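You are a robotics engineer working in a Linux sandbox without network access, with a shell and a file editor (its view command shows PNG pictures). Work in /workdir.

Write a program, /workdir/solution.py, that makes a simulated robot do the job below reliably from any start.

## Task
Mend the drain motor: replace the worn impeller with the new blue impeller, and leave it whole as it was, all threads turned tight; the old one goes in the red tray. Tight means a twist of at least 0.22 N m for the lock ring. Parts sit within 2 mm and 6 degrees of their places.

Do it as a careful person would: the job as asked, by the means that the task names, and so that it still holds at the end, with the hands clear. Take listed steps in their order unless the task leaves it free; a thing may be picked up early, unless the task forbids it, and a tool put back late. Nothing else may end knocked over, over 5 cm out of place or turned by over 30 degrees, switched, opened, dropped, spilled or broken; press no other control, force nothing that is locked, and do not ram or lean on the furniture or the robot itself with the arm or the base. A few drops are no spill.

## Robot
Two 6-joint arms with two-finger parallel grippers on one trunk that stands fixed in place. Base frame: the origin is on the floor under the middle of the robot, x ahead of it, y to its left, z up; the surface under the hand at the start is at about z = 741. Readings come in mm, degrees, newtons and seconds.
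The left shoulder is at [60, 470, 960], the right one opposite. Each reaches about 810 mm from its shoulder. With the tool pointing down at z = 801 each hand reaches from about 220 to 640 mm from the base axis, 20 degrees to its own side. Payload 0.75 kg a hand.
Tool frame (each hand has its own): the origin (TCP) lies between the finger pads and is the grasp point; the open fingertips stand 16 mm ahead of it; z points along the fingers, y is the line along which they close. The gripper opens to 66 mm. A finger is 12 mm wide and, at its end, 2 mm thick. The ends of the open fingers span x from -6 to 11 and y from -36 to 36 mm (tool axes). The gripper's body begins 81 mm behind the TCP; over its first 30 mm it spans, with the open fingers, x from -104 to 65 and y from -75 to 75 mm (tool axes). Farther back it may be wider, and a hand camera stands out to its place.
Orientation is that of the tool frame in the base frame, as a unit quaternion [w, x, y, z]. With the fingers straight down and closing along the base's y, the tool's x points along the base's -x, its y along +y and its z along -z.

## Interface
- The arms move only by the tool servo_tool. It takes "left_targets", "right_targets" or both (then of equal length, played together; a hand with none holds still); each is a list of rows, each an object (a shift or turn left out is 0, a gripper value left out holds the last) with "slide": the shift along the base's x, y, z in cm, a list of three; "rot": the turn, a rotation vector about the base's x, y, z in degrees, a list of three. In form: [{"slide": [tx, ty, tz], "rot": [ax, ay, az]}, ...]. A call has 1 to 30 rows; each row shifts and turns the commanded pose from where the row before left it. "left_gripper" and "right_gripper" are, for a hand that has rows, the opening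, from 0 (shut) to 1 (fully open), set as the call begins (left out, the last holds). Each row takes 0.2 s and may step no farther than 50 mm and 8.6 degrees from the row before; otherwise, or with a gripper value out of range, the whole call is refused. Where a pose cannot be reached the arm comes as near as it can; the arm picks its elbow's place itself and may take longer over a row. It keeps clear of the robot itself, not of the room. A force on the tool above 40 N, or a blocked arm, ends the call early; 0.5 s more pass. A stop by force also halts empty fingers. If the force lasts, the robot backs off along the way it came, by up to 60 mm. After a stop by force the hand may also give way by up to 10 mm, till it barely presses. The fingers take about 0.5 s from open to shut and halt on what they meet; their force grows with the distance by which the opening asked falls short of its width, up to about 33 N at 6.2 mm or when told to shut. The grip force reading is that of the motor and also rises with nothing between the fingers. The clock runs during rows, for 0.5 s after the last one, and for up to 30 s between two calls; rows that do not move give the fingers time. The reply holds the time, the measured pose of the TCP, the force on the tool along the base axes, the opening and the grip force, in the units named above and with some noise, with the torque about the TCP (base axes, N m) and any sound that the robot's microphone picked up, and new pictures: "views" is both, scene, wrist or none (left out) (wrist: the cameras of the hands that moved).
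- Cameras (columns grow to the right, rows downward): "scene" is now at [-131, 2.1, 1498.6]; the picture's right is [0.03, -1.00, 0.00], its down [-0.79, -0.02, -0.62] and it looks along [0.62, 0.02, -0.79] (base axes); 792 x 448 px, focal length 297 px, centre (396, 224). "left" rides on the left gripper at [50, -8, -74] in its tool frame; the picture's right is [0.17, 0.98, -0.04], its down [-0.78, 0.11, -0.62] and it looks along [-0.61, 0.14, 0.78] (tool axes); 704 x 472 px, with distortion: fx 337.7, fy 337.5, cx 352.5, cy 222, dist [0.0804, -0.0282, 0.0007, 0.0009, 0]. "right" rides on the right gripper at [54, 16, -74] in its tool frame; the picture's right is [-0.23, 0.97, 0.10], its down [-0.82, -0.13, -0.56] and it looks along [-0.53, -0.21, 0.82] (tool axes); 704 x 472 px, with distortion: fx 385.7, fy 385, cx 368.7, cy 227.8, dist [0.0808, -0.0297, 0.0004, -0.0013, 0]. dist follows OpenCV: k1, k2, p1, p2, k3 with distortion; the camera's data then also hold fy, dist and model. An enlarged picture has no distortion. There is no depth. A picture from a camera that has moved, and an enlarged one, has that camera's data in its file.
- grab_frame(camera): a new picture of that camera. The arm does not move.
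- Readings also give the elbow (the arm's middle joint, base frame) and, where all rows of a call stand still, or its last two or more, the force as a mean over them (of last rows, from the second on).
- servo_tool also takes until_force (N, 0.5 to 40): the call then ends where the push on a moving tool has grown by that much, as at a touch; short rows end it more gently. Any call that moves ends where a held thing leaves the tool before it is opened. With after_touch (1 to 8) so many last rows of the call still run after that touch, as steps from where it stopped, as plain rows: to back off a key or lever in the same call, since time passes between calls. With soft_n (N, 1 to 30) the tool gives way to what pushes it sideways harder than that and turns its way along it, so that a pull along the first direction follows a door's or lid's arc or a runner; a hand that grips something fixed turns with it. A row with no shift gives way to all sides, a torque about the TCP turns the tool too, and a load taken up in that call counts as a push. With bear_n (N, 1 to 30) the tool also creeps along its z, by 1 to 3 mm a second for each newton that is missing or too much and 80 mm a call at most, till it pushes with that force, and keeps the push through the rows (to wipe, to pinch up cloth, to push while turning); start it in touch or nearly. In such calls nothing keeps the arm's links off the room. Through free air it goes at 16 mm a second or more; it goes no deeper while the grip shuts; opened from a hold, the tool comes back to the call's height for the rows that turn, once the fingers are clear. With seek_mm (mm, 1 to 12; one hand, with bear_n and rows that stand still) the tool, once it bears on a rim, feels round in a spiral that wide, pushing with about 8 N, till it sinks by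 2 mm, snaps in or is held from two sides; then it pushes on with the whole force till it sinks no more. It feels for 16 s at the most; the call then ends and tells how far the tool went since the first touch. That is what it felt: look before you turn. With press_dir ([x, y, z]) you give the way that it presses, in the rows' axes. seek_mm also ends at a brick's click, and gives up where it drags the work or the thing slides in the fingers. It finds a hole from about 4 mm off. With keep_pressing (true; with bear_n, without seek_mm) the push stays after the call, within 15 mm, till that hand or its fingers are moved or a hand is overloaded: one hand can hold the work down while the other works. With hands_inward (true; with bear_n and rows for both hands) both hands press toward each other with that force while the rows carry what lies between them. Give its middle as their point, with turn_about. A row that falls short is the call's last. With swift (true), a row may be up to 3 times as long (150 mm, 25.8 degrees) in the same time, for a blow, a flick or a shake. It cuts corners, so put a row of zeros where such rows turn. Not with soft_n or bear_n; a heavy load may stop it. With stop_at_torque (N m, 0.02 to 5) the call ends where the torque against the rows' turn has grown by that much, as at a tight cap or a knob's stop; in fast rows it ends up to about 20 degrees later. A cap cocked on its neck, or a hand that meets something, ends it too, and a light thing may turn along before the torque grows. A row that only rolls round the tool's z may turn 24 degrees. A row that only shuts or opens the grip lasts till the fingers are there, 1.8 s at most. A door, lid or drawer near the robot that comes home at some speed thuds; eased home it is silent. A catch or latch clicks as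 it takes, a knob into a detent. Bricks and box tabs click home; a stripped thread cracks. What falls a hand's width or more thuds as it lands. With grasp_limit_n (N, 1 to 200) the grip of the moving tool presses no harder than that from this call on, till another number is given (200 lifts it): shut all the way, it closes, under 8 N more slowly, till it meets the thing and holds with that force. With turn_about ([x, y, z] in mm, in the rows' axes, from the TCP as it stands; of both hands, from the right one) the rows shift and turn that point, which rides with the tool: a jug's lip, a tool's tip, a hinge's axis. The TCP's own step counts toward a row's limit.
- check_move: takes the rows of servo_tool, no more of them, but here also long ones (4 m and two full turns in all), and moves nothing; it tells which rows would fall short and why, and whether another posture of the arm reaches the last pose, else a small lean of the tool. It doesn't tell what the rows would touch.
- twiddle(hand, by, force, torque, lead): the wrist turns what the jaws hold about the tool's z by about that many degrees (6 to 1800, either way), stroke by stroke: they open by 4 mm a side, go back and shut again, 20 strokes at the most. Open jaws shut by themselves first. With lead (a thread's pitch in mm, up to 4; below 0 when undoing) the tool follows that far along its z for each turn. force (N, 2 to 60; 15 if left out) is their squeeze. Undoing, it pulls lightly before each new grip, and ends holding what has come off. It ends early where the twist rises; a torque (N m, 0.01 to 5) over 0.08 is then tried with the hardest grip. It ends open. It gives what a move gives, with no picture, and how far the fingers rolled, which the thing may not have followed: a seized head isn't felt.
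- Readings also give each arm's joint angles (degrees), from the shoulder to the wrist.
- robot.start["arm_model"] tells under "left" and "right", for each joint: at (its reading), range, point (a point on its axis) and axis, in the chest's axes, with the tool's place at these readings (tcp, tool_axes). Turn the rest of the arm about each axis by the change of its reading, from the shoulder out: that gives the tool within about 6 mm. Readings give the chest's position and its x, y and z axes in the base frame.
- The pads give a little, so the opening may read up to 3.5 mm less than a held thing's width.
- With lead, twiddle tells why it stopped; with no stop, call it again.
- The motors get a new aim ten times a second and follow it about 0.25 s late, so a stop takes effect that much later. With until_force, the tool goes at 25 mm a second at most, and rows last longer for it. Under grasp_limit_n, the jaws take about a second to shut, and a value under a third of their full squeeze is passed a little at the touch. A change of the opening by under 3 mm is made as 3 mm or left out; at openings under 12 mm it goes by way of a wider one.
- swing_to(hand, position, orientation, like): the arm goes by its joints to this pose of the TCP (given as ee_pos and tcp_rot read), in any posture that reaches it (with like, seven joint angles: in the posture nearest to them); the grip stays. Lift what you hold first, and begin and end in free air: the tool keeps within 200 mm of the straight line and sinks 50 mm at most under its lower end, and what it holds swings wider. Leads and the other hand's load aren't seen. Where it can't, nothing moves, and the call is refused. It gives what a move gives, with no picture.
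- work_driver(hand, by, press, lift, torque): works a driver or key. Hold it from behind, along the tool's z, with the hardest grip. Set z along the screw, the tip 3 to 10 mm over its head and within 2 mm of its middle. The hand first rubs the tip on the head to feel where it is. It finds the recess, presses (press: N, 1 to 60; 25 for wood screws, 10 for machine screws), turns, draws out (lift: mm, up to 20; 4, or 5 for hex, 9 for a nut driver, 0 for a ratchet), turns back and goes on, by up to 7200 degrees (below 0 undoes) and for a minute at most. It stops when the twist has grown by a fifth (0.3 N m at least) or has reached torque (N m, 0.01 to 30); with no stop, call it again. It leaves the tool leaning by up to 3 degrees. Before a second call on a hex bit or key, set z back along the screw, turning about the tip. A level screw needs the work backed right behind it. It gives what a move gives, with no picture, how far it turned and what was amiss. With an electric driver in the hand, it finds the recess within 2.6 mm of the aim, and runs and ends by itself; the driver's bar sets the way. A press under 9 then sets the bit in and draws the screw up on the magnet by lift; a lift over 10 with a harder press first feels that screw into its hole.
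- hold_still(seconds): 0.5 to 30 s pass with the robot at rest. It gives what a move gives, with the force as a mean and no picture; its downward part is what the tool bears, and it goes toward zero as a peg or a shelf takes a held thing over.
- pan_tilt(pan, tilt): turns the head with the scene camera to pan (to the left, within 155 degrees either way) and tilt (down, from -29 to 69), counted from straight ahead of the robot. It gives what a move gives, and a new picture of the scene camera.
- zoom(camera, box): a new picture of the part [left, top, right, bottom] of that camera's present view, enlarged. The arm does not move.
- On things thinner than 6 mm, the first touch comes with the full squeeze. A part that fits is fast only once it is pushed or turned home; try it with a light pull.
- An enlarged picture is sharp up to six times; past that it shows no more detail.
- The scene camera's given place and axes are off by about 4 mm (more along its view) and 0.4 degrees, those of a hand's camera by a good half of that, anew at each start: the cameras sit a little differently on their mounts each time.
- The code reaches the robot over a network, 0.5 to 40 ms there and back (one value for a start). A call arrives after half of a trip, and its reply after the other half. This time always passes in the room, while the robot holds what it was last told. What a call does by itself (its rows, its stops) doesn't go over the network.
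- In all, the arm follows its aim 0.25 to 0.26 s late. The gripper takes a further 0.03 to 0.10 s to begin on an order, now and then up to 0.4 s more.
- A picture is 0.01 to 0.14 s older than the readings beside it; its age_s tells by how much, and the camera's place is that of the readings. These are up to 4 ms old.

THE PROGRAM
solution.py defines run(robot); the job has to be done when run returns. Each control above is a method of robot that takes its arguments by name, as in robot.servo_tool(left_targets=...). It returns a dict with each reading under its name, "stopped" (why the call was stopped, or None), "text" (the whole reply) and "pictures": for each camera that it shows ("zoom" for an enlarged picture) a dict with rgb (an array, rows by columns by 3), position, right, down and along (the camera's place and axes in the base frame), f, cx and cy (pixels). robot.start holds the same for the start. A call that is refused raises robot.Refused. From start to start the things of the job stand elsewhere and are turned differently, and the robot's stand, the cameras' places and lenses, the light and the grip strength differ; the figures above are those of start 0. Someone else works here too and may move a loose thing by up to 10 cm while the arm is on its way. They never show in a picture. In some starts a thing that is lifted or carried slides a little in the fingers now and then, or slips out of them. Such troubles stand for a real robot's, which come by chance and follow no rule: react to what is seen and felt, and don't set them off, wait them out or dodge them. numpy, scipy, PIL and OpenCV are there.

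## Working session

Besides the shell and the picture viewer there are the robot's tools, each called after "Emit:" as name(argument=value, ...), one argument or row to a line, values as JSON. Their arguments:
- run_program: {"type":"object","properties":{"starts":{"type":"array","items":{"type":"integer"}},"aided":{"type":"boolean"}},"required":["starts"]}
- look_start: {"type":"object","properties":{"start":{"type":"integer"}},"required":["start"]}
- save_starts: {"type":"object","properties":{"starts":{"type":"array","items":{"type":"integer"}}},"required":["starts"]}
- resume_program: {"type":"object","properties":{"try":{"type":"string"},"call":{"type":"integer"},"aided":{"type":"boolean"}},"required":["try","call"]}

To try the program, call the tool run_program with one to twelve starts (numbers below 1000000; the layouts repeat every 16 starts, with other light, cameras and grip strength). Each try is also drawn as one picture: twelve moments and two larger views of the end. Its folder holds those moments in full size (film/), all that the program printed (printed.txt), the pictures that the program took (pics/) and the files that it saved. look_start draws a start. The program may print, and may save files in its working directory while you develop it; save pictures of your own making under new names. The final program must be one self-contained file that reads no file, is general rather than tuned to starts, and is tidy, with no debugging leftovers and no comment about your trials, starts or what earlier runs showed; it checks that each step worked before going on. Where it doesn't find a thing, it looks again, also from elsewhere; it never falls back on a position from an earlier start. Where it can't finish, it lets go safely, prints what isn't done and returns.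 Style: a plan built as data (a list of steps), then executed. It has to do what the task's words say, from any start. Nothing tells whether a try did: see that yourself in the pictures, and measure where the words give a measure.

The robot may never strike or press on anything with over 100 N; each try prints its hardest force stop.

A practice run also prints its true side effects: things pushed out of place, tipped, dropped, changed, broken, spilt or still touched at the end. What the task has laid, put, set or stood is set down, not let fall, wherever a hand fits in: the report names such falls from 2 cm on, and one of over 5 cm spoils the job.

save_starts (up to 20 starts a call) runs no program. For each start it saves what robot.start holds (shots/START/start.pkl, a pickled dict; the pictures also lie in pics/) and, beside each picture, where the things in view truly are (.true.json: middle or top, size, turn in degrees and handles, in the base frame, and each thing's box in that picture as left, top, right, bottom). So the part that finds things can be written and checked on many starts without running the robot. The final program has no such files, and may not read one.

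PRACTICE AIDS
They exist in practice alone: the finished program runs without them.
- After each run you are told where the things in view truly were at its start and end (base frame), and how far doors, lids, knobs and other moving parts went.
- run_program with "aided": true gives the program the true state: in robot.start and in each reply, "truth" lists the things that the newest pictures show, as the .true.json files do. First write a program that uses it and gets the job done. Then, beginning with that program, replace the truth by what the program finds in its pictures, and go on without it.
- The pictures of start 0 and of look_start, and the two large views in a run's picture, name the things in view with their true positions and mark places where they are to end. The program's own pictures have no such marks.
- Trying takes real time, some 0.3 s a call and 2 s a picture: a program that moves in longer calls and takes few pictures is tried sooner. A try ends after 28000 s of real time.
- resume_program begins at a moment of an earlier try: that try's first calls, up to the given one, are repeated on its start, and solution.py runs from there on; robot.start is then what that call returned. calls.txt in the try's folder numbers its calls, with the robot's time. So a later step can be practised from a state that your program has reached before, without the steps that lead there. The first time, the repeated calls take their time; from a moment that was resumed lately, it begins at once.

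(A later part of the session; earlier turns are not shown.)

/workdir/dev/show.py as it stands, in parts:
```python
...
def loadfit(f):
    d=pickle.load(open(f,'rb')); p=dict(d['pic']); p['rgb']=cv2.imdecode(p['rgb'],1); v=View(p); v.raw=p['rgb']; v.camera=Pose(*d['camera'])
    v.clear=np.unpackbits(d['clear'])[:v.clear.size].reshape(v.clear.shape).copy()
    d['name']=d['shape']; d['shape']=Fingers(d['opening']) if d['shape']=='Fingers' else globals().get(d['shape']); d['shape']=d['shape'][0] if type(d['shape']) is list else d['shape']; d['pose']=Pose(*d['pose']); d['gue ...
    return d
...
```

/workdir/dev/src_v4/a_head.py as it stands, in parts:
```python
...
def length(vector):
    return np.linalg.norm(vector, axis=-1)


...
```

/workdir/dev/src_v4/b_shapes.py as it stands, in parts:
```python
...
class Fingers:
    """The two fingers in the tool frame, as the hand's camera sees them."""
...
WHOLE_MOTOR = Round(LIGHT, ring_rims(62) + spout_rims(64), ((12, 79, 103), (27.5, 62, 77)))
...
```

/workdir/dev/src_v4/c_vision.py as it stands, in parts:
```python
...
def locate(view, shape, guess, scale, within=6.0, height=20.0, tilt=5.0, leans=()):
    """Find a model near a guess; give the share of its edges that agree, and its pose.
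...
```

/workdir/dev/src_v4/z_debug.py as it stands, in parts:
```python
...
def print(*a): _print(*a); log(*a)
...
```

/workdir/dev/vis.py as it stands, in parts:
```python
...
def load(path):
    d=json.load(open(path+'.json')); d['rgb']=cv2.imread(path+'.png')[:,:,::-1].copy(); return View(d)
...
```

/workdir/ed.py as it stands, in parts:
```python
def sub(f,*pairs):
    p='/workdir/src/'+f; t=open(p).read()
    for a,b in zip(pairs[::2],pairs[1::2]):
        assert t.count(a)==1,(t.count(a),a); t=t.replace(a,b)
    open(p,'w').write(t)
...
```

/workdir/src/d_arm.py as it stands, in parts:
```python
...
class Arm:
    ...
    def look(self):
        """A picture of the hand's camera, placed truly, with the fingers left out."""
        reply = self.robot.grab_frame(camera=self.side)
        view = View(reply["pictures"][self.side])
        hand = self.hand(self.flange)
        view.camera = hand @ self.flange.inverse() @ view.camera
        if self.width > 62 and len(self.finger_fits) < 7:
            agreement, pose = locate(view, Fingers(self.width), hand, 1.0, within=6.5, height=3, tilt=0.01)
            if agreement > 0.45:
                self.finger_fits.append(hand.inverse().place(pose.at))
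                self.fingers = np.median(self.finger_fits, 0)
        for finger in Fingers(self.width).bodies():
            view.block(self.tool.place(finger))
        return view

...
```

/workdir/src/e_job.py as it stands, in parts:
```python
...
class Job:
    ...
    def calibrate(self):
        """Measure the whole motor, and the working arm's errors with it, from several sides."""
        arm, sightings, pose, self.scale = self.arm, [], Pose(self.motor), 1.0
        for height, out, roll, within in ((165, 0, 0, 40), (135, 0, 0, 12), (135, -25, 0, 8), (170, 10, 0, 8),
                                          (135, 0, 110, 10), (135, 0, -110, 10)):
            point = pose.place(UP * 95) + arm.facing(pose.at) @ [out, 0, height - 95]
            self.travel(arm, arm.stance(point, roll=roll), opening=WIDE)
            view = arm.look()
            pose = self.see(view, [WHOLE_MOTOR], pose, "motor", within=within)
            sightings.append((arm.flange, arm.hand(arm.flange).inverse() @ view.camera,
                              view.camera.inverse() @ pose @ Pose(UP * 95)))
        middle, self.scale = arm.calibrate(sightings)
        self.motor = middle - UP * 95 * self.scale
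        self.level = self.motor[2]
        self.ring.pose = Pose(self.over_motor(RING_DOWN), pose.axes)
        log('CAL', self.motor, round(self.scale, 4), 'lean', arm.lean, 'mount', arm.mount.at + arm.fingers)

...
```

```bash
cd /workdir && cat src/c_vision.py; cat src/z_debug.py; ls runs | tail -5; cat runs/074*/log.txt | head -80
```

```text
# ------------------------------------------------------------------ vision

def is_red(red, green, blue):
    return (red * blue > 1.6 * green ** 2) & (red > 1.6 * blue)


def is_blue(red, green, blue):
    return (blue > 1.35 * red) & (green > red)


class View:
    """A picture with the place of its camera."""

    def __init__(self, picture):
        axes = frame([picture["right"], picture["down"], picture["along"]])
        self.camera = Pose(np.array(picture["position"], float), axes)
        self.focal = np.array([picture["f"], picture.get("fy", picture["f"])])
        self.centre = np.array([picture["cx"], picture["cy"]], float)
        self.distortion = np.array(picture.get("dist", np.zeros(5)), float)
        self.rgb = cv2.GaussianBlur(np.asarray(picture["rgb"], np.float32), (0, 0), 0.8)
        self.clear = np.pad(np.ones(np.subtract(self.rgb.shape[:2], 6), np.uint8), 3)

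    def project(self, points):
        local = (np.asarray(points, float) - self.camera.at) @ self.camera.axes
        depth = np.maximum(local[..., 2], 1.0)
        x, y = local[..., 0] / depth, local[..., 1] / depth
        k1, k2, p1, p2, k3 = self.distortion
        r = np.minimum(x * x + y * y, 2.0)
        gain = 1 + r * (k1 + r * (k2 + r * k3))
        bent = [x * gain + 2 * p1 * x * y + p2 * (r + 2 * x * x),
                y * gain + 2 * p2 * x * y + p1 * (r + 2 * y * y)]
        return np.stack(bent, -1) * self.focal + self.centre

    def pixel_size(self, point):
        return length(point - self.camera.at) / self.focal[0]

    def block(self, points):
        """Leave out of all measurements what lies behind a convex body."""
        hull = cv2.convexHull(self.project(points).clip(-4000, 4000).astype(np.int32))
        cv2.fillConvexPoly(self.clear, hull, 0)
        cv2.polylines(self.clear, [hull], True, 0, 6)

    def share(self, is_coloured, points):
        """The share of the visible points at which the picture has a colour."""
        pixels = self.project(points)
        clear = sample(self.clear, pixels, 0) > 0
        return np.sum(clear & is_coloured(*(sample(self.rgb[..., k], pixels) for k in range(3)))) / max(clear.sum(), 1)

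    def outline(self, shape, pose, scale):
        """A model's visible edge points, and their normals in the picture."""
        points, across, along, shown = shape.edges(pose.inverse().place(self.camera.at) / scale)
        points = pose.place(points[shown] * scale)
        pixels = self.project(points)
        across, along = (self.project(points + 0.1 * way[shown] @ pose.axes.T) - pixels for way in (across, along))
        normals = unit(along[:, ::-1] * [-1, 1])
        return points, normals * np.sign((normals * across).sum(1))[:, None]


def sample(image, pixels, order=1):
    return ndimage.map_coordinates(image, [pixels[..., 1], pixels[..., 0]], order=order, mode="nearest")


def sweep(view, tone, shape, pose, scale, within):
    """Shift a model through a grid of places; give the best contrast and its pose."""
    points, normals = view.outline(shape, pose, scale)
    sight = points.mean(0) - view.camera.at
    step = max(2.0, within / 20 / view.pixel_size(points.mean(0)))
    side = np.arange(-within, within + 0.1, step * view.pixel_size(points.mean(0)))
    deep = np.linspace(-1, 1, 7 if within > 6 else 3) * min(within, 18) * 0.8
    grid = np.stack(np.meshgrid(side, side, deep), -1).reshape(-1, 3) @ align(UP, unit(-sight)).T
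    points, normals = points[::2], normals[::2] * (step + 0.5)
    pixels = view.project(points + grid[:, None])
    contrast = sample(tone, pixels + normals, 0) - sample(tone, pixels - normals, 0)
    score = (np.tanh(contrast / 20) * sample(view.clear, pixels, 0)).mean(1)
    return score.max(), pose.shifted(grid[score.argmax()])


def nearest_edges(view, tone, points, normals, span):
    """The rising edge near each point along its normal, its strength, and whether it is in view."""
    pixels = view.project(points)
    steps = np.arange(-span - 1, span + 1.01, 0.5)
    profile = sample(tone, pixels[:, None] + steps[:, None] * normals[:, None])
    rise, steps = profile[:, 2:] - profile[:, :-2], steps[1:-1]
    best = (rise * np.exp(-0.8 * (steps / span) ** 2)).argmax(1).clip(1, len(steps) - 2)
    before, peak, after = (rise[np.arange(len(best)), best + k] for k in (-1, 0, 1))
    offset = steps[best] + np.clip((before - after) / np.minimum(before - 2 * peak + after, -1e-6), -1, 1) / 4
    clear = sample(view.clear, pixels, 0) > 0
    strength = np.clip((peak - 1.5) / 7, 0, 1) * (clear & (peak >= before) & (peak >= after))
    return pixels + offset[:, None] * normals, strength, clear


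def refine(view, tone, shape, pose, scale, prior, spread, spans):
    """Fit a model's edges to the picture's; give the share that agree and the pose."""
    pivot = Pose(UP * shape.middle * scale)
    for span in spans:
        points, normals = view.outline(shape, pose, scale)
        edges, strength, clear = nearest_edges(view, tone, points, normals, span)
        centre = (pose @ pivot).at

        def misfit(change):
            moved = centre + change[:3] + (points - centre) @ turn(change[3:]).T
            return ((view.project(moved) - edges) * normals).sum(1)

        start = misfit(np.zeros(6))
        slope = np.array([(misfit(nudge * 1e-3) - start) * 1e3 for nudge in np.diag(spread)]).T
        drift = np.r_[centre - (prior @ pivot).at, turn_of(align(prior.axis, pose.axis))] / spread
        change = np.zeros(6)
        for width in np.array([2, 1, 0.7, 0.5, 0.4, 0.4]) * span:
            weight = 4 * strength / (1 + ((start + slope @ change) / width) ** 2) ** 2
            change = np.linalg.solve(slope.T * weight @ slope + np.eye(6), -slope.T @ (weight * start) - drift)
        pose = Pose(centre + (change * spread)[:3], turn((change * spread)[3:]) @ pose.axes) @ pivot.inverse()
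    return (np.sqrt(strength) * np.exp(-0.7 * (start + slope @ change) ** 2)).sum() / max(clear.sum(), 30), pose


def locate(view, shape, guess, scale, within=6.0, height=20.0, tilt=5.0, leans=()):
    """Find a model near a guess; give the share of its edges that agree, and its pose.

    within is how far to search; height and tilt tell how uncertain the guess
    is in these; leans are further tilts to try in every direction.
    """
    tone = view.rgb @ np.float32(shape.tone)
    tries = [guess.axes @ turn(UP * yaw) for yaw in ((0, 10, -10) if shape.flats else (0,))]
    tries += [turn(turn(UP * way)[0] * lean) for lean in leans for way in range(0, 360, 45 if lean < FALLEN else 15)]
    pivot = UP * shape.middle * scale

    def turned(axes):
        return Pose(guess.place(pivot), axes) @ Pose(-pivot)

    starts = sorted((sweep(view, tone, shape, turned(axes), scale, within) for axes in tries),
                    key=lambda start: -start[0])
    spread = np.array([within, within, height, tilt, tilt, 10.0 if shape.flats else 0.01])
    fits = [refine(view, tone, shape, pose, scale, turned(pose.axes), spread, spans)
            for pose in [guess] + [pose for _, pose in starts[:3]]
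            for spans in ((12, 9, 7, 5, 4, 3, 2, 2), (4, 3, 3, 2, 2))]
    return max(fits, key=lambda fit: fit[0])


def largest(mask):
    """The largest solid piece of a mask."""
    labels, _ = ndimage.label(ndimage.binary_opening(mask, iterations=2))
    return labels == 1 + np.bincount(labels.ravel(), minlength=2)[1:].argmax()


def hull_of(mask):
    hull = mask.astype(np.uint8)
    if mask.any():
        cv2.fillConvexPoly(hull, cv2.convexHull(cv2.findNonZero(hull)), 1)
    return hull > 0


class Survey:
    """The bench as a map from above, made from one picture of the scene camera."""
    CELL = 2.0
    AREA = (200.0, 740.0), (-480.0, 520.0)

    def __init__(self, view, level):
        self.view, self.level = view, level
        self.grid = np.stack(np.meshgrid(*(np.arange(*span, self.CELL) for span in self.AREA), [level],
                                         indexing="ij"), -1)[:, :, 0]

    def colours(self, height):
        pixels = self.view.project(self.grid + UP * height)
        return np.array([sample(self.view.rgb[..., k], pixels) for k in range(3)]) + 8

    def blur(self, image, radius):
        return cv2.GaussianBlur(image.astype(np.float32), (0, 0), radius / self.CELL)

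    def peaks(self, score, least):
        """The places of the highest peaks of a score, best first."""
        tops = (score == ndimage.maximum_filter(score, 25)) & (score > least)
        return list(self.grid[tops][np.argsort(-score[tops])][:6])

    def trays(self):
        """The middles of the red things that have the size of the tray."""
        red, green, blue = self.colours(14)
        redness = np.log(red / np.maximum(green, blue))
        found = []
        for place in self.peaks(self.blur(redness, 20) - self.blur(redness, 70), 0.15):
            near = length(self.grid - place)
            cells = self.grid[hull_of(largest((redness > 0.65 * np.percentile(redness[near < 50], 70)) & (near < 120)))]
            if 7000 < len(cells) * self.CELL ** 2 < 16000 and length(cells - cells.mean(0)).max() < 88:
                found.append(cells.mean(0))
        return found

    def filled(self, tray):
        """Whether something lies in the tray."""
        red = is_red(*self.colours(14)) & (length(self.grid - tray) < 80)
        inside = ndimage.binary_erosion(hull_of(largest(red)), iterations=3)
        return largest(inside & ~red).sum() * self.CELL ** 2 > 350

    def board(self, tray):
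        """Masks of the bare wood of the board that the tray stands on, and of the whole board."""
        colours = np.log(self.colours(0))
        around = colours[:, np.abs(length(self.grid - tray) - 88) < 10]
        wood = np.median(around[:, around[1] > np.median(around[1])], 1)
        smooth = ndimage.morphological_gradient(colours[1], 3) < 0.16
        for _ in range(2):
            off = colours - wood[:, None, None]
            alike = smooth & (np.abs(off[1]) < 0.32) & (np.abs(off - off[1]).max(0) < 0.13)
            bare = largest(alike)
            wood = np.median(colours[:, bare], 1)
        return ndimage.binary_closing(bare, iterations=3), hull_of(bare)

    def blue_spots(self, region):
        return self.peaks(self.blur(is_blue(*self.colours(12)), 10) * region, 0.4)

    def spots(self, tone, height, radius, region, before=None):
        """Places in a region where a thing of that size and tone stands out, or has come since an earlier view."""
        colours = self.colours(height) - (Survey(before, self.level).colours(height) if before else 0)
        image = np.tensordot(tone, colours, 1) if tone else np.abs(colours).max(0)
        return self.peaks((self.blur(image, radius * 0.6) - self.blur(image, radius * 2)) * region, 6)




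# ---- development harness
import pickle as _pk, os as _os, traceback as _tb, sys as _sys
np.set_printoptions(precision=1, suppress=True, linewidth=220)
_logf = open('log.txt', 'w'); _st = dict(logged={}, n=0, truth={}, k=0, pic=None)
_print = print
def log(*a): _print(_st['n'], *a, file=_logf, flush=True)
def print(*a): _print(*a); log(*a)
def _name(s): return next((k for k, v in globals().items() if v is s or type(v) is list and any(x is s for x in v)), type(s).__name__)
_locate = locate
def locate(view, shape, guess, scale, *a, **k):
    q, pose = _locate(view, shape, guess, scale, *a, **k)
    _os.makedirs('fits', exist_ok=True); _st['k'] += 1
    tag = f"{_st['n']:03d}_{_st['k']:03d}_{_name(shape)}"
    _pk.dump(dict(pic=_st['pic'], camera=tuple(view.camera), clear=np.packbits(view.clear), shape=_name(shape), guess=tuple(guess), scale=scale, a=a, k=k, q=q, pose=tuple(pose), truth=dict(_st['truth']), opening=getattr(shape, 'opening', 0)), open(f'fits/{tag}.pkl', 'wb'))
    log('  fit', _st['k'], _name(shape), '%.2f' % q, pose.at, 'd', pose.at - guess.at, 'tilt', turn_of(align(UP, pose.axis))[:2])
    return q, pose
_move = Arm.move
def _m(self, goal, *a, **k):
    _move(self, goal, *a, **k)
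    if _sys._getframe(2).f_code.co_name != 'tighten': log('  move', _sys._getframe(1 + (_sys._getframe(1).f_code.co_name == 'creep')).f_code.co_name, self.side[0], goal.at, 'at', self.tool.at, 'F', round(_st['r'][self.side + '_force'][2]), 'w', self.width)
Arm.move = _m
_trim = Arm.trim
def _t(self, point, carried, *a, **k):
    n = _st['n']; e = self.tool.place(carried) - point; _trim(self, point, carried, *a, **k); log('  trim', _st['n'] - n, e, self.tool.place(carried) - point)
Arm.trim = _t
def _far(a, b): return a is None or np.abs(np.subtract(a[0], b[0])).max() > 0.5 or abs((a[2] or 0) - (b[2] or 0)) > 1
class _Robot:
    def __init__(s, r): s.r = r; s.start = r.start; s.Refused = r.Refused
    def __getattr__(s, n):
        def f(**k):
            r = getattr(s.r, n)(**k); _st['n'] += 1; _st['r'] = r
            for p in (r.get('pictures') or {}).values(): _st['pic'] = dict(p, rgb=cv2.imencode('.png', np.asarray(p['rgb']))[1])
            extra = [l for l in r['text'].split('\n') if l and not l.startswith(('time_s', 'left_', 'right_', 'chest', 'head', 'left joints', 'right joints', 'stops so far', 'stopped in'))]
            if r['stopped'] or extra and n == 'servo_tool': log('  TEXT', r['stopped'], *extra)
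            for t in r.get('truth') or []:
                if 'centre' in t and 'board' not in t['name']:
                    v = (t['centre'], t.get('yaw'), t.get('tilt'))
                    if _far(_st['logged'].get(t['name']), v): _st['logged'][t['name']] = v; log('     TRUE', t['name'], *v, *([t.get('size')] if t['name'] not in _st['truth'] else []))
                    _st['truth'][t['name']] = v
            return r
        return f
_run = run
def run(robot):
    try: _run(_Robot(robot))
    except Exception: log(_tb.format_exc()); print(_tb.format_exc()[-130:])
def gather(job, shape, pose, top):
    arm = job.arm
    for h, roll, out in ((65, 0, 0), (40, 120, 0), (40, -120, 0), (40, 0, -25)):
        job.travel(arm, arm.stance(pose.at + UP * (top + h) + arm.facing(pose.at)[:, 0] * out, roll=roll), opening=WIDE)
        locate(arm.look(), shape, pose, job.scale, within=10, height=0.5, tilt=0.1)
_servo = Arm.servo
def _s(self, aims, *a, **k):
    j = self.joints; p = self.tool.at; _servo(self, aims, *a, **k)
    log('    J', _sys._getframe(1).f_code.co_name, 'dq', (100 * (self.joints - j)).astype(int)[:5], 'lag', (100 * (self.aim - self.joints)).astype(int), 'sag', (100 * self.sag).astype(int)[:5], 'dp', (self.tool.at - p) @ self.facing(p))
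Arm.servo = _s
073_start50025
073_start50026
073_start777775
073_start777782
074_start50024
0 STEP find the motor
1      TRUE drain motor [398.0, 170.0, 787.0] -47.0 0 [111.0, 83.0, 67.0]
1      TRUE blue impeller [538.0, -63.0, 765.0] -11.0 24 [34.0, 34.0, 31.0]
1      TRUE pump cover [398.0, 170.0, 832.0] -47.0 0 [45.0, 45.0, 39.0]
1      TRUE lock ring [398.0, 170.0, 819.0] -47.0 0 [55.0, 55.0, 16.0]
1      TRUE worn impeller [398.0, 170.0, 817.0] -47.0 0 [34.0, 34.0, 31.0]
1      TRUE red tray [362.0, -70.0, 764.0] -178.0 0 [110.0, 90.0, 22.0]
2     J move dq [-2099 -1295  2388    10 -1259] lag [ -9 -85 -10  -6 -23 -28] sag [   0 -100  -50    0    0] dp [-87.4  96.4 -54.7]
2   move stand_aside l [ 330.   441.7 1000. ] at [ 328.6  442.2 1003. ] F 1 w 66.0
4     J move dq [-5490 -3669  5418   -10 -1934] lag [-47 -72  -6   6 -33 -68] sag [   0 -100  -50    0    0] dp [-300.3 -220.8  -46.3]
4   move stand_aside r [ 330.  -441.9 1000. ] at [ 328.1 -441.1 1003.8] F 2 w 66.0
8      TRUE drain motor leaflet [721.0, 5.0, 876.0] -97.0 0 [420.0, 193.0, 265.0]
8     J move dq [ 3564  3744 -2888   -13  -793] lag [  18   -3 -169    1   52  -17] sag [  4 -62 -54  -1  -2] dp [  92.8 -259.2  -90.3]
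8   move travel l [396. 174. 915.] at [394.1 174.9 912.6] F -1 w 66.0
9     J move dq [  0  47 -88   1  44] lag [ -12  -41 -118    2   19   41] sag [  1 -57 -80  -1   4] dp [ 2.7 -0.   0.7]
9   move travel l [396. 174. 915.] at [396.1 173.  913.2] F -1 w 66.0
10   fit 1 Fingers 0.85 [402.1 172.9 910.2] d [ 6.  -0.1 -3.1] tilt [-123.1 -131.1]
10   fit 2 WHOLE_MOTOR 0.73 [404.8 154.8 733.2] d [  8.8 -19.2 -16.8] tilt [-3.4 -0.2]
11     J move dq [  72  489   67    1 -574] lag [ 45 -35  -4   1 -19  30] sag [  0 -75 -72  -1   3] dp [ 10.5  -6.  -42.1]
11   move travel l [404.5 160.3 868. ] at [406.1 161.5 868.1] F 2 w 66.0
12   fit 3 Fingers 0.88 [406.1 161.3 868.2] d [ 6.  -0.3 -3. ] tilt [ 142.6 -109.8]
12   fit 4 WHOLE_MOTOR 0.70 [404.3 158.3 735.4] d [-0.5  3.5  2.2] tilt [-3.3 -0.3]
13     J move dq [   3 -446  750    2 -262] lag [  29 -171   17   -1  -36    6] sag [  6 -78 -67  -1   2] dp [-28.   -0.1  -0.2]
13   move travel l [385.3 180.5 870.3] at [385.1 180.  867.9] F -1 w 66.0
14   fit 5 Fingers 0.84 [385.3 179.9 868.1] d [ 6.2 -0.3 -2.9] tilt [-110.2 -141.8]
14   fit 6 WHOLE_MOTOR 0.82 [406.2 157.9 736.8] d [ 2.  -0.4  1.4] tilt [-3.3 -0.3]
15     J move dq [   8 -296 -347   13  651] lag [  20 -172  -87  -15    0    9] sag [   5 -102  -56   -1    0] dp [ 0.8 -1.1 38.8]
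15   move rise l [385.2 180.  906.6] at [385.1 178.6 906.8] F -4 w 66.0
16     J move dq [ -13  573 -934  -18  318] lag [ -35  -15 -146   -5   15  -11] sag [   2 -111  -44   -3   -3] dp [33.6  1.5  0.8]
16   move travel l [413.2 156.6 906.6] at [411.1 157.3 907.6] F 0 w 66.0
17   fit 7 Fingers 0.90 [410.9 157.2 907.9] d [ 5.9 -0.4 -2.7] tilt [-145.7 -105.5]
17   fit 8 WHOLE_MOTOR 0.79 [403.4 155.5 732.5] d [-2.8 -2.4 -4.3] tilt [-3.4 -0.2]
18     J move dq [   1  315  342    0 -697] lag [-11 -33 -33   1  43  18] sag [ -1 -91 -62  -3  -3] dp [ -8.2  -0.8 -42.3]
18   move travel l [403.1 161.1 867.3] at [404.4 162.1 865.4] F 2 w 66.0
19   fit 9 Fingers 0.90 [403.9 162.  865.4] d [-2.3  5.7 -2.9] tilt [ 85.8 157.9]
19   fit 10 WHOLE_MOTOR 0.77 [392.  168.6 735.3] d [-11.4  13.2   2.8] tilt [-3.  -0.1]
21     J move dq [-110 -429  580   -5 -121] lag [-25 -40 -76   4 -37 -57] sag [  4 -93 -76  -2   6] dp [-15.4   0.    6.8]
21   move travel l [391.9 173.5 870.1] at [392.9 172.4 872.2] F 0 w 66.0
22   fit 11 Fingers 0.89 [392.9 172.6 872.3] d [-2.3 -5.4 -2.8] tilt [-179.9    5.5]
22   fit 12 WHOLE_MOTOR 0.12 [393.5 167.9 729.2] d [ 1.5 -0.8 -6.1] tilt [-2.7 -4.2]
23     J move dq [  -5 -154 -307    8  482] lag [ -19 -221  -21   -4  -37  -18] sag [  2 -97 -52  -1  -1] dp [ 2.5  0.2 26.7]
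23   move rise l [392.9 172.5 900. ] at [394.8 170.9 898.9] F -4 w 66.0
25     J move dq [-3419 -3947  2855     8  1021] lag [ -25 -121    4    0   -4   40] sag [   4 -129  -20   -3   -7] dp [-229.7  157.9  104.6]
25   move stand_aside l [ 330.   441.7 1000. ] at [ 329.   441.6 1003. ] F 1 w 66.0
27     J move dq [ 4657  5593 -5991    22   509] lag [ 56 -78 -50   2 -33  17] sag [ -6 -56 -52   0  -3] dp [ 95.9 388.  -92.1]
27   move travel r [380. -44. 915.] at [382.5 -45.8 911.3] F -1 w 66.0
28     J move dq [ 8  3 29 -3 -2] lag [  63 -198   31    0  -58   80] sag [  3 -90 -32   0 -10] dp [-1.2  0.7 -1.8]
28   move travel r [380. -44. 915.] at [381.3 -46.3 909.5] F -2 w 66.0
29   fit 13 Fingers 0.68 [380.8 -47.8 907.5] d [-0.5 -1.5 -2. ] tilt [ 143.4 -107.3]
29   fit 14 WHOLE_MOTOR 0.13 [385.6 -60.  712.9] d [  5.6 -16.  -37.1] tilt [-1.4  3.5]
30     J move dq [  11    7 -106    0  124] lag [  48 -206  -59    1   -3   54] sag [  11 -126  -23    0  -16] dp [0.1 1.  4.9]
30   move rise r [380.8 -47.8 915. ] at [380.  -47.2 912.4] F -4 w 66.0
32     J move dq [ 636 -805 1408  -10 -706] lag [  14 -198  -19    5   20   29] sag [   8 -142  -19    0  -16] dp [-34.2  55.    0.4]
32   move travel r [318. -42. 915.] at [315.8 -41.  912.5] F 0 w 66.0
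33     J move dq [-17 -11  -6   0  16] lag [ -46 -190 -110   15   30  -23] sag [   0 -144  -36    1   -8] dp [-0.2 -1.6  1.3]
33   move travel r [318. -42. 915.] at [317.  -42.  913.8] F -3 w 66.0
34   fit 15 Fingers 0.79 [317.3 -42.3 914.1] d [-0.1 -1.8 -1.7] tilt [ 22.3 178.5]
34   fit 16 WHOLE_MOTOR 0.12 [359.2 -68.5 745.7] d [ 41.2 -26.5  -4.3] tilt [-3.4 -0.3]
34 Trouble in 'find the motor': the motor is nowhere to be seen
34 STEP free the hands and look again
35     J relax dq [  4 -24   5 -10 -11] lag [ -1 -66 -30   7   4 -39] sag [  3 -90 -25  -3  -6] dp [-0.   0.2  0.9]
36     J grip dq [0 0 0 0 0] lag [ -1 -66 -30   7   4 -39] sag [  3 -90 -25  -3  -6] dp [0. 0. 0.]
37     J relax dq [ -1 -14   6   0 -20] lag [  -3 -125  -58    2   16    9] sag [  -4 -140  -51    2   -3] dp [ 0.5 -0.1  1. ]
38     J grip dq [ 0  0  0 -1 10] lag [  -3 -126  -57    3    5    9] sag [  -4 -140  -51    2   -3] dp [-0.3 -0.1 -0. ]
40     J move dq [-5314 -4693  4568     1    62] lag [ -23 -162  -81   12   41  -22] sag [  -4 -140  -51    2   -3] dp [-335.8 -218.7   87.2]
40   move stand_aside r [ 330.  -441.9 1000. ] at [ 331.7 -442.8 1002.1] F -3 w 66.0
42 Not done: find the motor
```

```bash
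cd /workdir && sed -n 288,412p src/e_job.py; cat src/a_head.py
```

```text
        ways = heading(spot - arm.shoulder) + np.array(sorted(range(-180, 180, 15), key=lambda way: abs(abs(way) - 85)))
        tools = [leaning(point, way, -lean, roll) for lean in (55, 51, 47, 41, 34, 27, 20) for way in ways
                 if abs(arm.slant) - lean < FALLEN - 3]
        tools += [leaning(point, way, 0, roll) for way in ways
                  if all(self.has_room(arm, leaning(spot + UP * 10, way + off, 22)) for off in (-25, 0, 25))]
        return next((tool for tool in tools if self.has_room(arm, tool)), arm.stance(point))

    def carry_pose(self, point):
        """The working arm's pose that holds its load upright at a point."""
        tool = self.arm.stance(point, 0)
        axes = align((tool @ self.arm.held).axis, UP) @ tool.axes
        return Pose(point - axes @ self.arm.held.at, axes)

    def close_on(self, arm, part, roll=0.0):
        goal = self.grasp_pose(arm, part, roll)
        for height, tolerance in ((20, 1.2), (0, 0.7), (0, 0.7)):
            arm.move(goal.shifted(UP * height), speed=6, opening=part.width + 16)
            arm.trim(goal.place(PAD), PAD, tolerance)
            if abs(arm.tool.at[2] - goal.at[2]) < 3:
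                break
        arm.grip(0)
        if not self.holds(arm, part):
            raise Failed(f"the fingers missed the {part.name}")
        arm.load, arm.held = part, arm.tool.inverse() @ part.pose

    def let_go(self, arm):
        part, arm.load = arm.load, None
        part.pose = arm.tool @ arm.held
        arm.relax()
        arm.grip(part.width + 16)
        arm.move(arm.tool.shifted(UP * 32), speed=8)

    def pick(self, part):
        """Take a part that lies loose; give the arm that holds it."""
        arm = self.find(part)
        if self.on_motor(part.pose.at):
            return self.take_off(self.arm if part is self.ring else arm, part)
        self.close_on(arm, part)
        arm.move(arm.tool.shifted(UP * 20), speed=5)
        self.see_held(arm)
        return arm

    def hover(self, arm, spot):
        """Hold the load a little above a spot, as nearly upright as the arm can with its wrist bent."""
        crosswise = abs(arm.slant) > FALLEN
        for tilt in np.linspace(0 if crosswise else np.clip(arm.slant, -35, 40), 0, 9):
            tool = arm.reachable(arm.stance(spot + UP * 80, tilt))
            if arm.manages(tool.shifted(UP * -50)):
                break
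        if crosswise and arm.load is not self.worn:
            self.travel(arm, arm.stance(spot + UP * 150))
            tool = self.righting_pose(arm, spot)
        placed = tool @ arm.held
        above = spot + UP * (40 + arm.load.radius * length(placed.axis[:2]))
        log('  HOVER slant', round(arm.slant), 'lean', round(angle(tool.axis, -UP)), 'left', round(angle(placed.axis, UP)), arm.joints_for(tool, arm.chain.rest))
        self.travel(arm, tool.shifted(above - placed.place(UP * 12)))

    def set_down(self, arm, spot):
        """Lower the load till it is borne; more firmly if friction halts the hand while the load is still up."""
        arm.move(arm.tool.shifted(UP * -16), speed=6)
        bottom = arm.tool.shifted(UP * -36)
        arm.creep(bottom, lag=3.5)
        placed = arm.tool @ arm.held
        log('  DOWN', round((placed.at - spot)[2] - arm.load.radius * length(placed.axis[:2]), 1))
        if (placed.at - spot)[2] > 3 + arm.load.radius * length(placed.axis[:2]):
            arm.creep(bottom, lag=8)
        self.let_go(arm)

    def put_aside(self, arm):
        spot = self.spot_for(arm)
        self.hover(arm, spot)
        self.set_down(arm, spot)

    def fetch(self, part):
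        """Get a part into the working arm's fingers, straight, by way of the board where need be."""
        for _ in range(5):
            arm = self.pick(part)
            if arm is self.arm and angle(arm.held.axis, -UP) < 6:
                return
            self.put_aside(arm)
        raise Failed(f"the {part.name} does not sit straight in the fingers")

    # The lock ring

    def see_ring(self, roll=0.0):
        """Measure the ring on the motor; give how far it stands above its place."""
        arm, ring = self.arm, self.ring
        height = np.clip((ring.pose.at[2] - self.level) / self.scale, RING_DOWN, ring.entry)
        ring.pose = Pose(self.over_motor(height), turn(UP * heading(ring.pose.axes[:, 0])))
        self.travel(arm, self.grasp_pose(arm, ring, roll).shifted(UP * 32), opening=WIDE)
        view = arm.look()
        self.see_motor(view, COVERED_MOTOR)
        guess = Pose(self.over_motor(height), ring.pose.axes)
        ring.pose = self.see(view, FITTED_RING, guess, ring.name, least=0.25, within=2, tilt=0.5)
        log('  RING height', round((ring.pose.at[2] - self.level) / self.scale, 1))
        return (ring.pose.at[2] - self.level) / self.scale - RING_DOWN

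    def grip_ring(self, roll=0.0):
        height = self.see_ring(roll)
        self.close_on(self.arm, self.ring, roll)
        return height

    def turn_ring(self, start, by, push):
        """Turn the gripped ring along its thread; the push keeps the motor from turning along."""
        pivot = Pose(start.place(PAD))
        screw = Pose(UP * by / 360 * PITCH * self.scale, turn(UP * by))
        self.arm.move(pivot @ screw @ pivot.inverse() @ start, free=False, push=push)
        log('  TW', by, round(self.arm.joints[5], 1), self.arm.twist, self.arm.force)

    def break_loose(self, start, tight):
        """Get the ring turning: bear down on it if it is tight, and ease it back if it binds higher up."""
        for by, push in ((14, 14), (26, 24)) if tight else ((9, 6), (14, 6), (18, 14)):
            self.turn_ring(start, by, push)
            if abs(self.arm.twist) - np.median(self.twists) < TIGHT:
                return
            if not tight:
                self.turn_ring(start, -13, push)
        raise Failed("the lock ring does not come loose")

    def run_down(self, push):
        """Screw the gripped ring on by one stroke, or till it is well tight; give the twist that it has met.

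        The stroke ends early if the fingers slide down the ring, before they can catch on the pump's outlet.
        """
        start, turned, end, twist, slid = self.arm.tool, 0, STROKE, 0.0, 0.0
"""Replace the worn impeller of the drain motor with the new blue one.

The scene camera finds the things roughly. The hand cameras then measure each
part against an edge model, and the arms close in on what is measured.
Lengths are in mm, angles in degrees, and the frame is the robot's base.
"""
from contextlib import suppress
from dataclasses import dataclass, replace
from typing import Callable, NamedTuple

import cv2
import numpy as np
from scipy import ndimage
from scipy.optimize import least_squares
from scipy.spatial.transform import Rotation

UP = np.array([0.0, 0.0, 1.0])
TOOL_DOWN = np.diag([-1.0, 1.0, -1.0])
WIDE = 66.0           # full opening of a gripper
BENCH = 750.0         # first guess of the work height, until it is measured
REACH = 588.0         # usable distance from shoulder to wrist
HAND = 200.0          # distance from wrist to TCP
FALLEN = 55.0         # the lean beyond which a part does not right itself


class Failed(Exception):
    """A step did not have the effect that it should have."""


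# ---------------------------------------------------------------- geometry

def turn(vector):
    """Rotation matrix of a rotation vector."""
    return Rotation.from_rotvec(np.radians(vector)).as_matrix()


def turn_of(matrix):
    """Rotation vector of a rotation matrix."""
    return np.degrees(Rotation.from_matrix(matrix).as_rotvec())


def frame(axes):
    """Rotation matrix nearest to three given axes."""
    return Rotation.from_matrix(np.transpose(axes)).as_matrix()


def length(vector):
    return np.linalg.norm(vector, axis=-1)


def unit(vector):
    return vector / (length(vector)[..., None] + 1e-12)


def angle(a, b):
    return np.degrees(np.arctan2(length(np.cross(a, b)), a @ b))


def align(a, b):
    """The smallest rotation that takes direction a to direction b."""
    return turn(unit(np.cross(a, b)) * angle(a, b))


def heading(vector):
    return np.degrees(np.arctan2(vector[1], vector[0]))


class Pose(NamedTuple):
    at: np.ndarray
    axes: np.ndarray = np.eye(3)

    @property
    def axis(self):
        return self.axes[:, 2]

    def __matmul__(self, other):
        return Pose(self.at + self.axes @ other.at, self.axes @ other.axes)

    def inverse(self):
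        return Pose(-self.at @ self.axes, self.axes.T)

    def place(self, points):
        return self.at + np.asarray(points, float) @ self.axes.T

    def shifted(self, by):
        return Pose(self.at + by, self.axes)
```

```bash
cd /workdir && python3 - <<'E'
import glob,re,pickle,numpy as np
res={}
for d in sorted(glob.glob('runs/0[3-7]*_start*')):
    s=d.split('start')[1]
    fs=sorted(glob.glob(d+'/fits/*Fingers.pkl'))[:3]
    if not fs or s in res: continue
    o=[]
    for f in fs:
        try: p=pickle.load(open(f,'rb'))
        except Exception: continue
        g=p['guess'];q=p['pose']
        o.append(np.r_[(q[0]-g[0])@g[1],p['q']])
    if o: res[s]=np.median(o,0)
np.set_printoptions(precision=1,suppress=True)
a=np.array(list(res.values()))
print(len(a),a.mean(0),a.std(0),np.abs(a).max(0))
for s,v in res.items():
    if np.abs(v[:3]).max()>4 or v[3]<.55: print(s,v)
E
grep -h "CAL" runs/0[5-7]*/log.txt | awk '{$1="";print}' | sort -u | sed 's/.*lean/lean/' | tail -70
```

```text
53 [-0.9  0.5 -0.5  0.8] [2.  1.6 2.2 0.1] [4.7 4.1 5.  0.9]
12 [-4.   1.5 -0.7  0.6]
3 [-4.6  2.6  1.7  0.8]
11 [ 0.2  0.5 -4.8  0.7]
21 [ 1.3  2.5 -4.9  0.7]
39 [-3.4  4.1  2.4  0.8]
49 [-4.7  0.1  1.5  0.8]
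52 [-0.5  0.4 -5.   0.9]
53 [-1.1  1.  -4.9  0.7]
50024 [-4.7  3.8  3.   0.9]
lean [-0.7 -1.7 -0.9] mount [-1.1 -0.3 -3.7]
lean [-2.7 0.9 2.2] mount [-1.4 -0.2 1.2]
lean [-2.8 0.9 2.1] mount [-1. -0.1 -1.7]
lean [0.6 1.4 0.2] mount [-1.3 -0.4 -1.5]
lean [0.5 1.2 0.2] mount [-0.9 -0.4 -1.1]
lean [0.4 1.2 0.8] mount [-0.9 -0.3 -1.1]
lean [-0.4 0.9 -0.3] mount [-1.2 -0. 2.6]
lean [ 2.5 -0.9 -1.5] mount [-0.6 -0.3 1.6]
lean [-0.4 0.9 -0. ] mount [-1.3 -0.2 2.4]
lean [-0.4 0.8 0.3] mount [-1.3 -0.1 0.3]
lean [ 2.5 -0.8 -1.1] mount [-1.2 -0.2 1.8]
lean [ 3.9 -0.7 2.3] mount [-1.1 -0.2 -5. ]
lean [ 4. -0.7 2.5] mount [-1.7 -0.1 1.5]
lean [ 2.4 2.2 -1.9] mount [-1.1 -0.1 -1.6]
lean [ 1.5 -1.5 -2.3] mount [-1.5 -0.2 -3.1]
lean [-1.8 -0.1 2.7] mount [-1.6 0. 2.3]
lean [-4.3 0. 0.3] mount [-1.1 0.1 -0.6]
lean [-1.5 -0.9 5.1] mount [-1.4 -0.3 2.9]
lean [-1.5 -0.8 5.5] mount [-1.1 0. -1.8]
lean [-1.6 -0.9 4.8] mount [-1.3 -0.4 -1.5]
lean [ 1.7 -1.4 -2.8] mount [-2.1 -0. -3.2]
lean [1.5 0.5 1.5] mount [-0.6 -0.2 2.9]
lean [1.5 0.5 1.6] mount [-0.7 -0.2 2.7]
lean [ 3.9 0.8 -2.7] mount [-1.4 -0.3 -1.7]
lean [ 3.9 0.8 -2.3] mount [-1.4 -0.2 -1.7]
lean [-0.5 0.6 0.8] mount [-1.3 -0.1 0.4]
lean [-0.4 0.6 1.3] mount [-1.7 -0.1 0.5]
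lean [-0.5 0.7 1.3] mount [-1.8 -0. -2.7]
lean [-0.5 0.7 1.1] mount [-1.9 0.1 -2.7]
lean [ 0.5 -0.9 -1.2] mount [-1.5 -0. 1.2]
```

```bash
cd /workdir && cat dev/show.py; ls dev; nproc
```

```text
import sys,pickle,glob
for f in ('a_head','b_shapes','c_vision'): exec(open(f'/workdir/src/{f}.py').read())
np.set_printoptions(precision=2,suppress=True,linewidth=200)
def loadfit(f):
    d=pickle.load(open(f,'rb')); p=dict(d['pic']); p['rgb']=cv2.imdecode(p['rgb'],1); v=View(p); v.raw=p['rgb']; v.camera=Pose(*d['camera'])
    v.clear=np.unpackbits(d['clear'])[:v.clear.size].reshape(v.clear.shape).copy()
    d['name']=d['shape']; d['shape']=Fingers(d['opening']) if d['shape']=='Fingers' else globals().get(d['shape']); d['shape']=d['shape'][0] if type(d['shape']) is list else d['shape']; d['pose']=Pose(*d['pose']); d['guess']=Pose(*d['guess']); d['view']=v; d['f']=f
    return d
def overlay(d,size=380,full=False):
    v=d['view']; P,n=v.outline(d['shape'],d['pose'],d['scale']); uv=v.project(P)
    e,found,clear=nearest_edges(v,v.rgb@np.float32(d['shape'].tone),P,n,2); good=(found>0.2)&(length(e-uv)<0.8)
    c=(uv.min(0)+uv.max(0))/2; h=(uv.max(0)-uv.min(0)).max()/2+20
    if full: c=v.centre; h=v.rgb.shape[1]/2
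    k=size/2/h; M=np.array([[k,0,size/2-k*c[0]],[0,k,size/2-k*c[1]]])
    im=(255*(v.raw[...,::-1]/255.)**0.7).astype(np.uint8); im[(v.clear>0)&(cv2.erode(v.clear,None)==0)]=(255,0,255)
    im=cv2.warpAffine(im,M,(size,size),flags=cv2.INTER_CUBIC)
    for p,g,cl in zip(uv,good,clear):
        if cl: cv2.circle(im,tuple(np.round((M@[*p,1])*16).astype(int).tolist()),20,(0,255,0) if g else (0,0,255),-1,cv2.LINE_AA,4)
    cv2.putText(im,d['f'].split('_start')[-1].replace('fits/','')[:-4][:26]+' %.2f'%d['q'],(2,12),0,0.42,(0,255,255),1,cv2.LINE_AA)
    return im
def sheet(ims,cols=4,out='/workdir/pics/m.png'):
    ims=ims+[ims[0]*0]*(-len(ims)%cols); cv2.imwrite(out,np.vstack([np.hstack(ims[i:i+cols]) for i in range(0,len(ims),cols)]))
if __name__=='__main__':
    fs=[a for a in sys.argv[1:] if a[0]!='-']; D=[loadfit(f) for f in fs]
    if '-r' in sys.argv:
        for d in D: d['q'],d['pose']=locate(d['view'],d['shape'],d['guess'],d['scale'],*d['a'],**d['k'])
    sheet([overlay(d,380 if len(D)<9 else 280,'-f' in sys.argv) for d in D],min(4,len(D)) if len(D)<9 else 5)
__pycache__
a1.py
a2.py
a3.py
a4.py
a5.py
a6.py
a7.py
a8.py
arm.py
b1.py
b2.py
b3.py
b4.py
b5.py
b6.py
bundle.py
c1.py
c2.py
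c3.py
cs.py
dims.py
ex.py
exp_sag.py
exp_trim.py
fake.py
fall.py
final_v1.py
final_v2.py
final_v3.py
final_v4.py
fit.py
fr.py
hi.py
kin.py
lr.py
ly.py
ly2.py
ly3.py
mg.py
pull.py
q.py
refit.py
show.py
sink.py
sp.py
src_v1
src_v1b
src_v2
src_v3
src_v4
tp.py
tr.py
tw.py
vis.py
z_cal.py
z_drop.py
z_topple.py
2
```

```bash
cd /workdir && cat > dev/wf.py <<'E'
import sys; sys.path.insert(0,'/workdir/dev')
from show import *
seen=set(); n=bad=0
for d in sorted(glob.glob('runs/0[4-7]*_start*'))[::-1]:
    s=d.split('start')[1]
    fs=sorted(glob.glob(d+'/fits/*Fingers.pkl'))[:6]
    ms=sorted(glob.glob(d+'/fits/*WHOLE_MOTOR.pkl'))[1:6]
    if not fs or s in seen: continue
    seen.add(s)
    for f in fs+ms:
        try: D=loadfit(f)
        except Exception as e: continue
        k=dict(D['k']); 
        a=locate(D['view'],D['shape'],D['guess'],D['scale'],**k)
        k['within']=8.5 if D['name']=='Fingers' else 35
        b=locate(D['view'],D['shape'],D['guess'],D['scale'],**k)
        n+=1
        if length(a[1].at-b[1].at)>0.8 or abs(a[0]-b[0])>0.05: print(f,'%.2f %.2f'%(a[0],b[0]),b[1].at-a[1].at,flush=True)
print(n,len(seen))
E
timeout 550 python3 dev/wf.py
```

```text
runs/074_start50024/fits/022_012_WHOLE_MOTOR.pkl 0.12 0.80 [ -1.45 -17.97   7.18]
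runs/067_start37/fits/010_001_Fingers.pkl 0.58 0.53 [ 0.01 -0.01  0.01]
runs/053_start44/fits/015_005_Fingers.pkl 0.65 0.71 [ 0.01 -0.02  0.03]
runs/051_start50/fits/014_005_Fingers.pkl 0.74 0.79 [ 0.   -0.    0.02]
runs/050_start47/fits/018_007_Fingers.pkl 0.72 0.77 [-0.    0.01 -0.02]
363 33
```

```bash
cd /workdir && PYTHONPATH=. python3 - <<'E'
from ed import *
sub('e_job.py','''        for height, out, roll, within in ((165, 0, 0, 40), (135, 0, 0, 12), (135, -25, 0, 8), (170, 10, 0, 8),
                                          (135, 0, 110, 10), (135, 0, -110, 10)):
''','''        for height, out, roll in ((165, 0, 0), (135, 0, 0), (135, -25, 0), (170, 10, 0), (135, 0, 110), (135, 0, -110)):
''','''pose, "motor", within=within)
            sightings''','''pose, "motor", within=40)
            sightings''')
sub('d_arm.py','within=6.5, height=3','within=8.5, height=3')
E
sed -i 's/else 35/else 40/' dev/wf.py; timeout 550 python3 dev/wf.py; ./mk.sh; awk 'length>120' src/[a-e]*.py | grep -v "log("
```

```text
runs/074_start50024/fits/022_012_WHOLE_MOTOR.pkl 0.12 0.78 [ -1.46 -17.97   7.21]
runs/067_start37/fits/010_001_Fingers.pkl 0.58 0.53 [ 0.01 -0.01  0.01]
runs/053_start44/fits/015_005_Fingers.pkl 0.65 0.71 [ 0.01 -0.02  0.03]
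runs/051_start50/fits/014_005_Fingers.pkl 0.74 0.79 [ 0.   -0.    0.02]
runs/050_start47/fits/018_007_Fingers.pkl 0.72 0.77 [-0.    0.01 -0.02]
363 33
```

Emit:
run_program(
  starts=[50024],
  aided=true,
)

```text
start 50024: the program ran to its end; ended at 1127 s after 685 calls; force stops 0; side effects: none; picture: runs/075_start50024/film.png
truly, at the start (base frame, mm): drain motor middle [398.0, 170.0, 787.0], turned -47.0 degrees; blue impeller middle [538.0, -63.0, 765.0], turned -11.0 degrees; pump cover middle [398.0, 170.0, 832.0], turned -47.0 degrees; lock ring middle [398.0, 170.0, 819.0], turned -47.0 degrees; worn impeller middle [398.0, 170.0, 817.0], turned -47.0 degrees; scrap top [362.0, -70.0, 757.0], turned -178.0 degrees; red tray middle [362.0, -70.0, 764.0], turned -178.0 degrees; drain motor parts board middle [400.0, 90.0, 753.0], turned -96.0 degrees
truly, at the end (base frame, mm): drain motor middle [386.0, 170.0, 787.0], turned -50.0 degrees; blue impeller middle [386.0, 169.0, 817.0], turned 15.0 degrees; pump cover middle [386.0, 170.0, 832.0], turned -52.0 degrees; lock ring middle [386.0, 170.0, 819.0], turned 65.0 degrees; worn impeller middle [362.0, -68.0, 773.0], turned -69.0 degrees; scrap top [361.0, -70.0, 757.0], turned -178.0 degrees; drain motor parts board middle [400.0, 90.0, 753.0], turned -96.0 degrees; red tray middle [361.0, -70.0, 764.0], turned -178.0 degrees
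The drain motor is mended.
```

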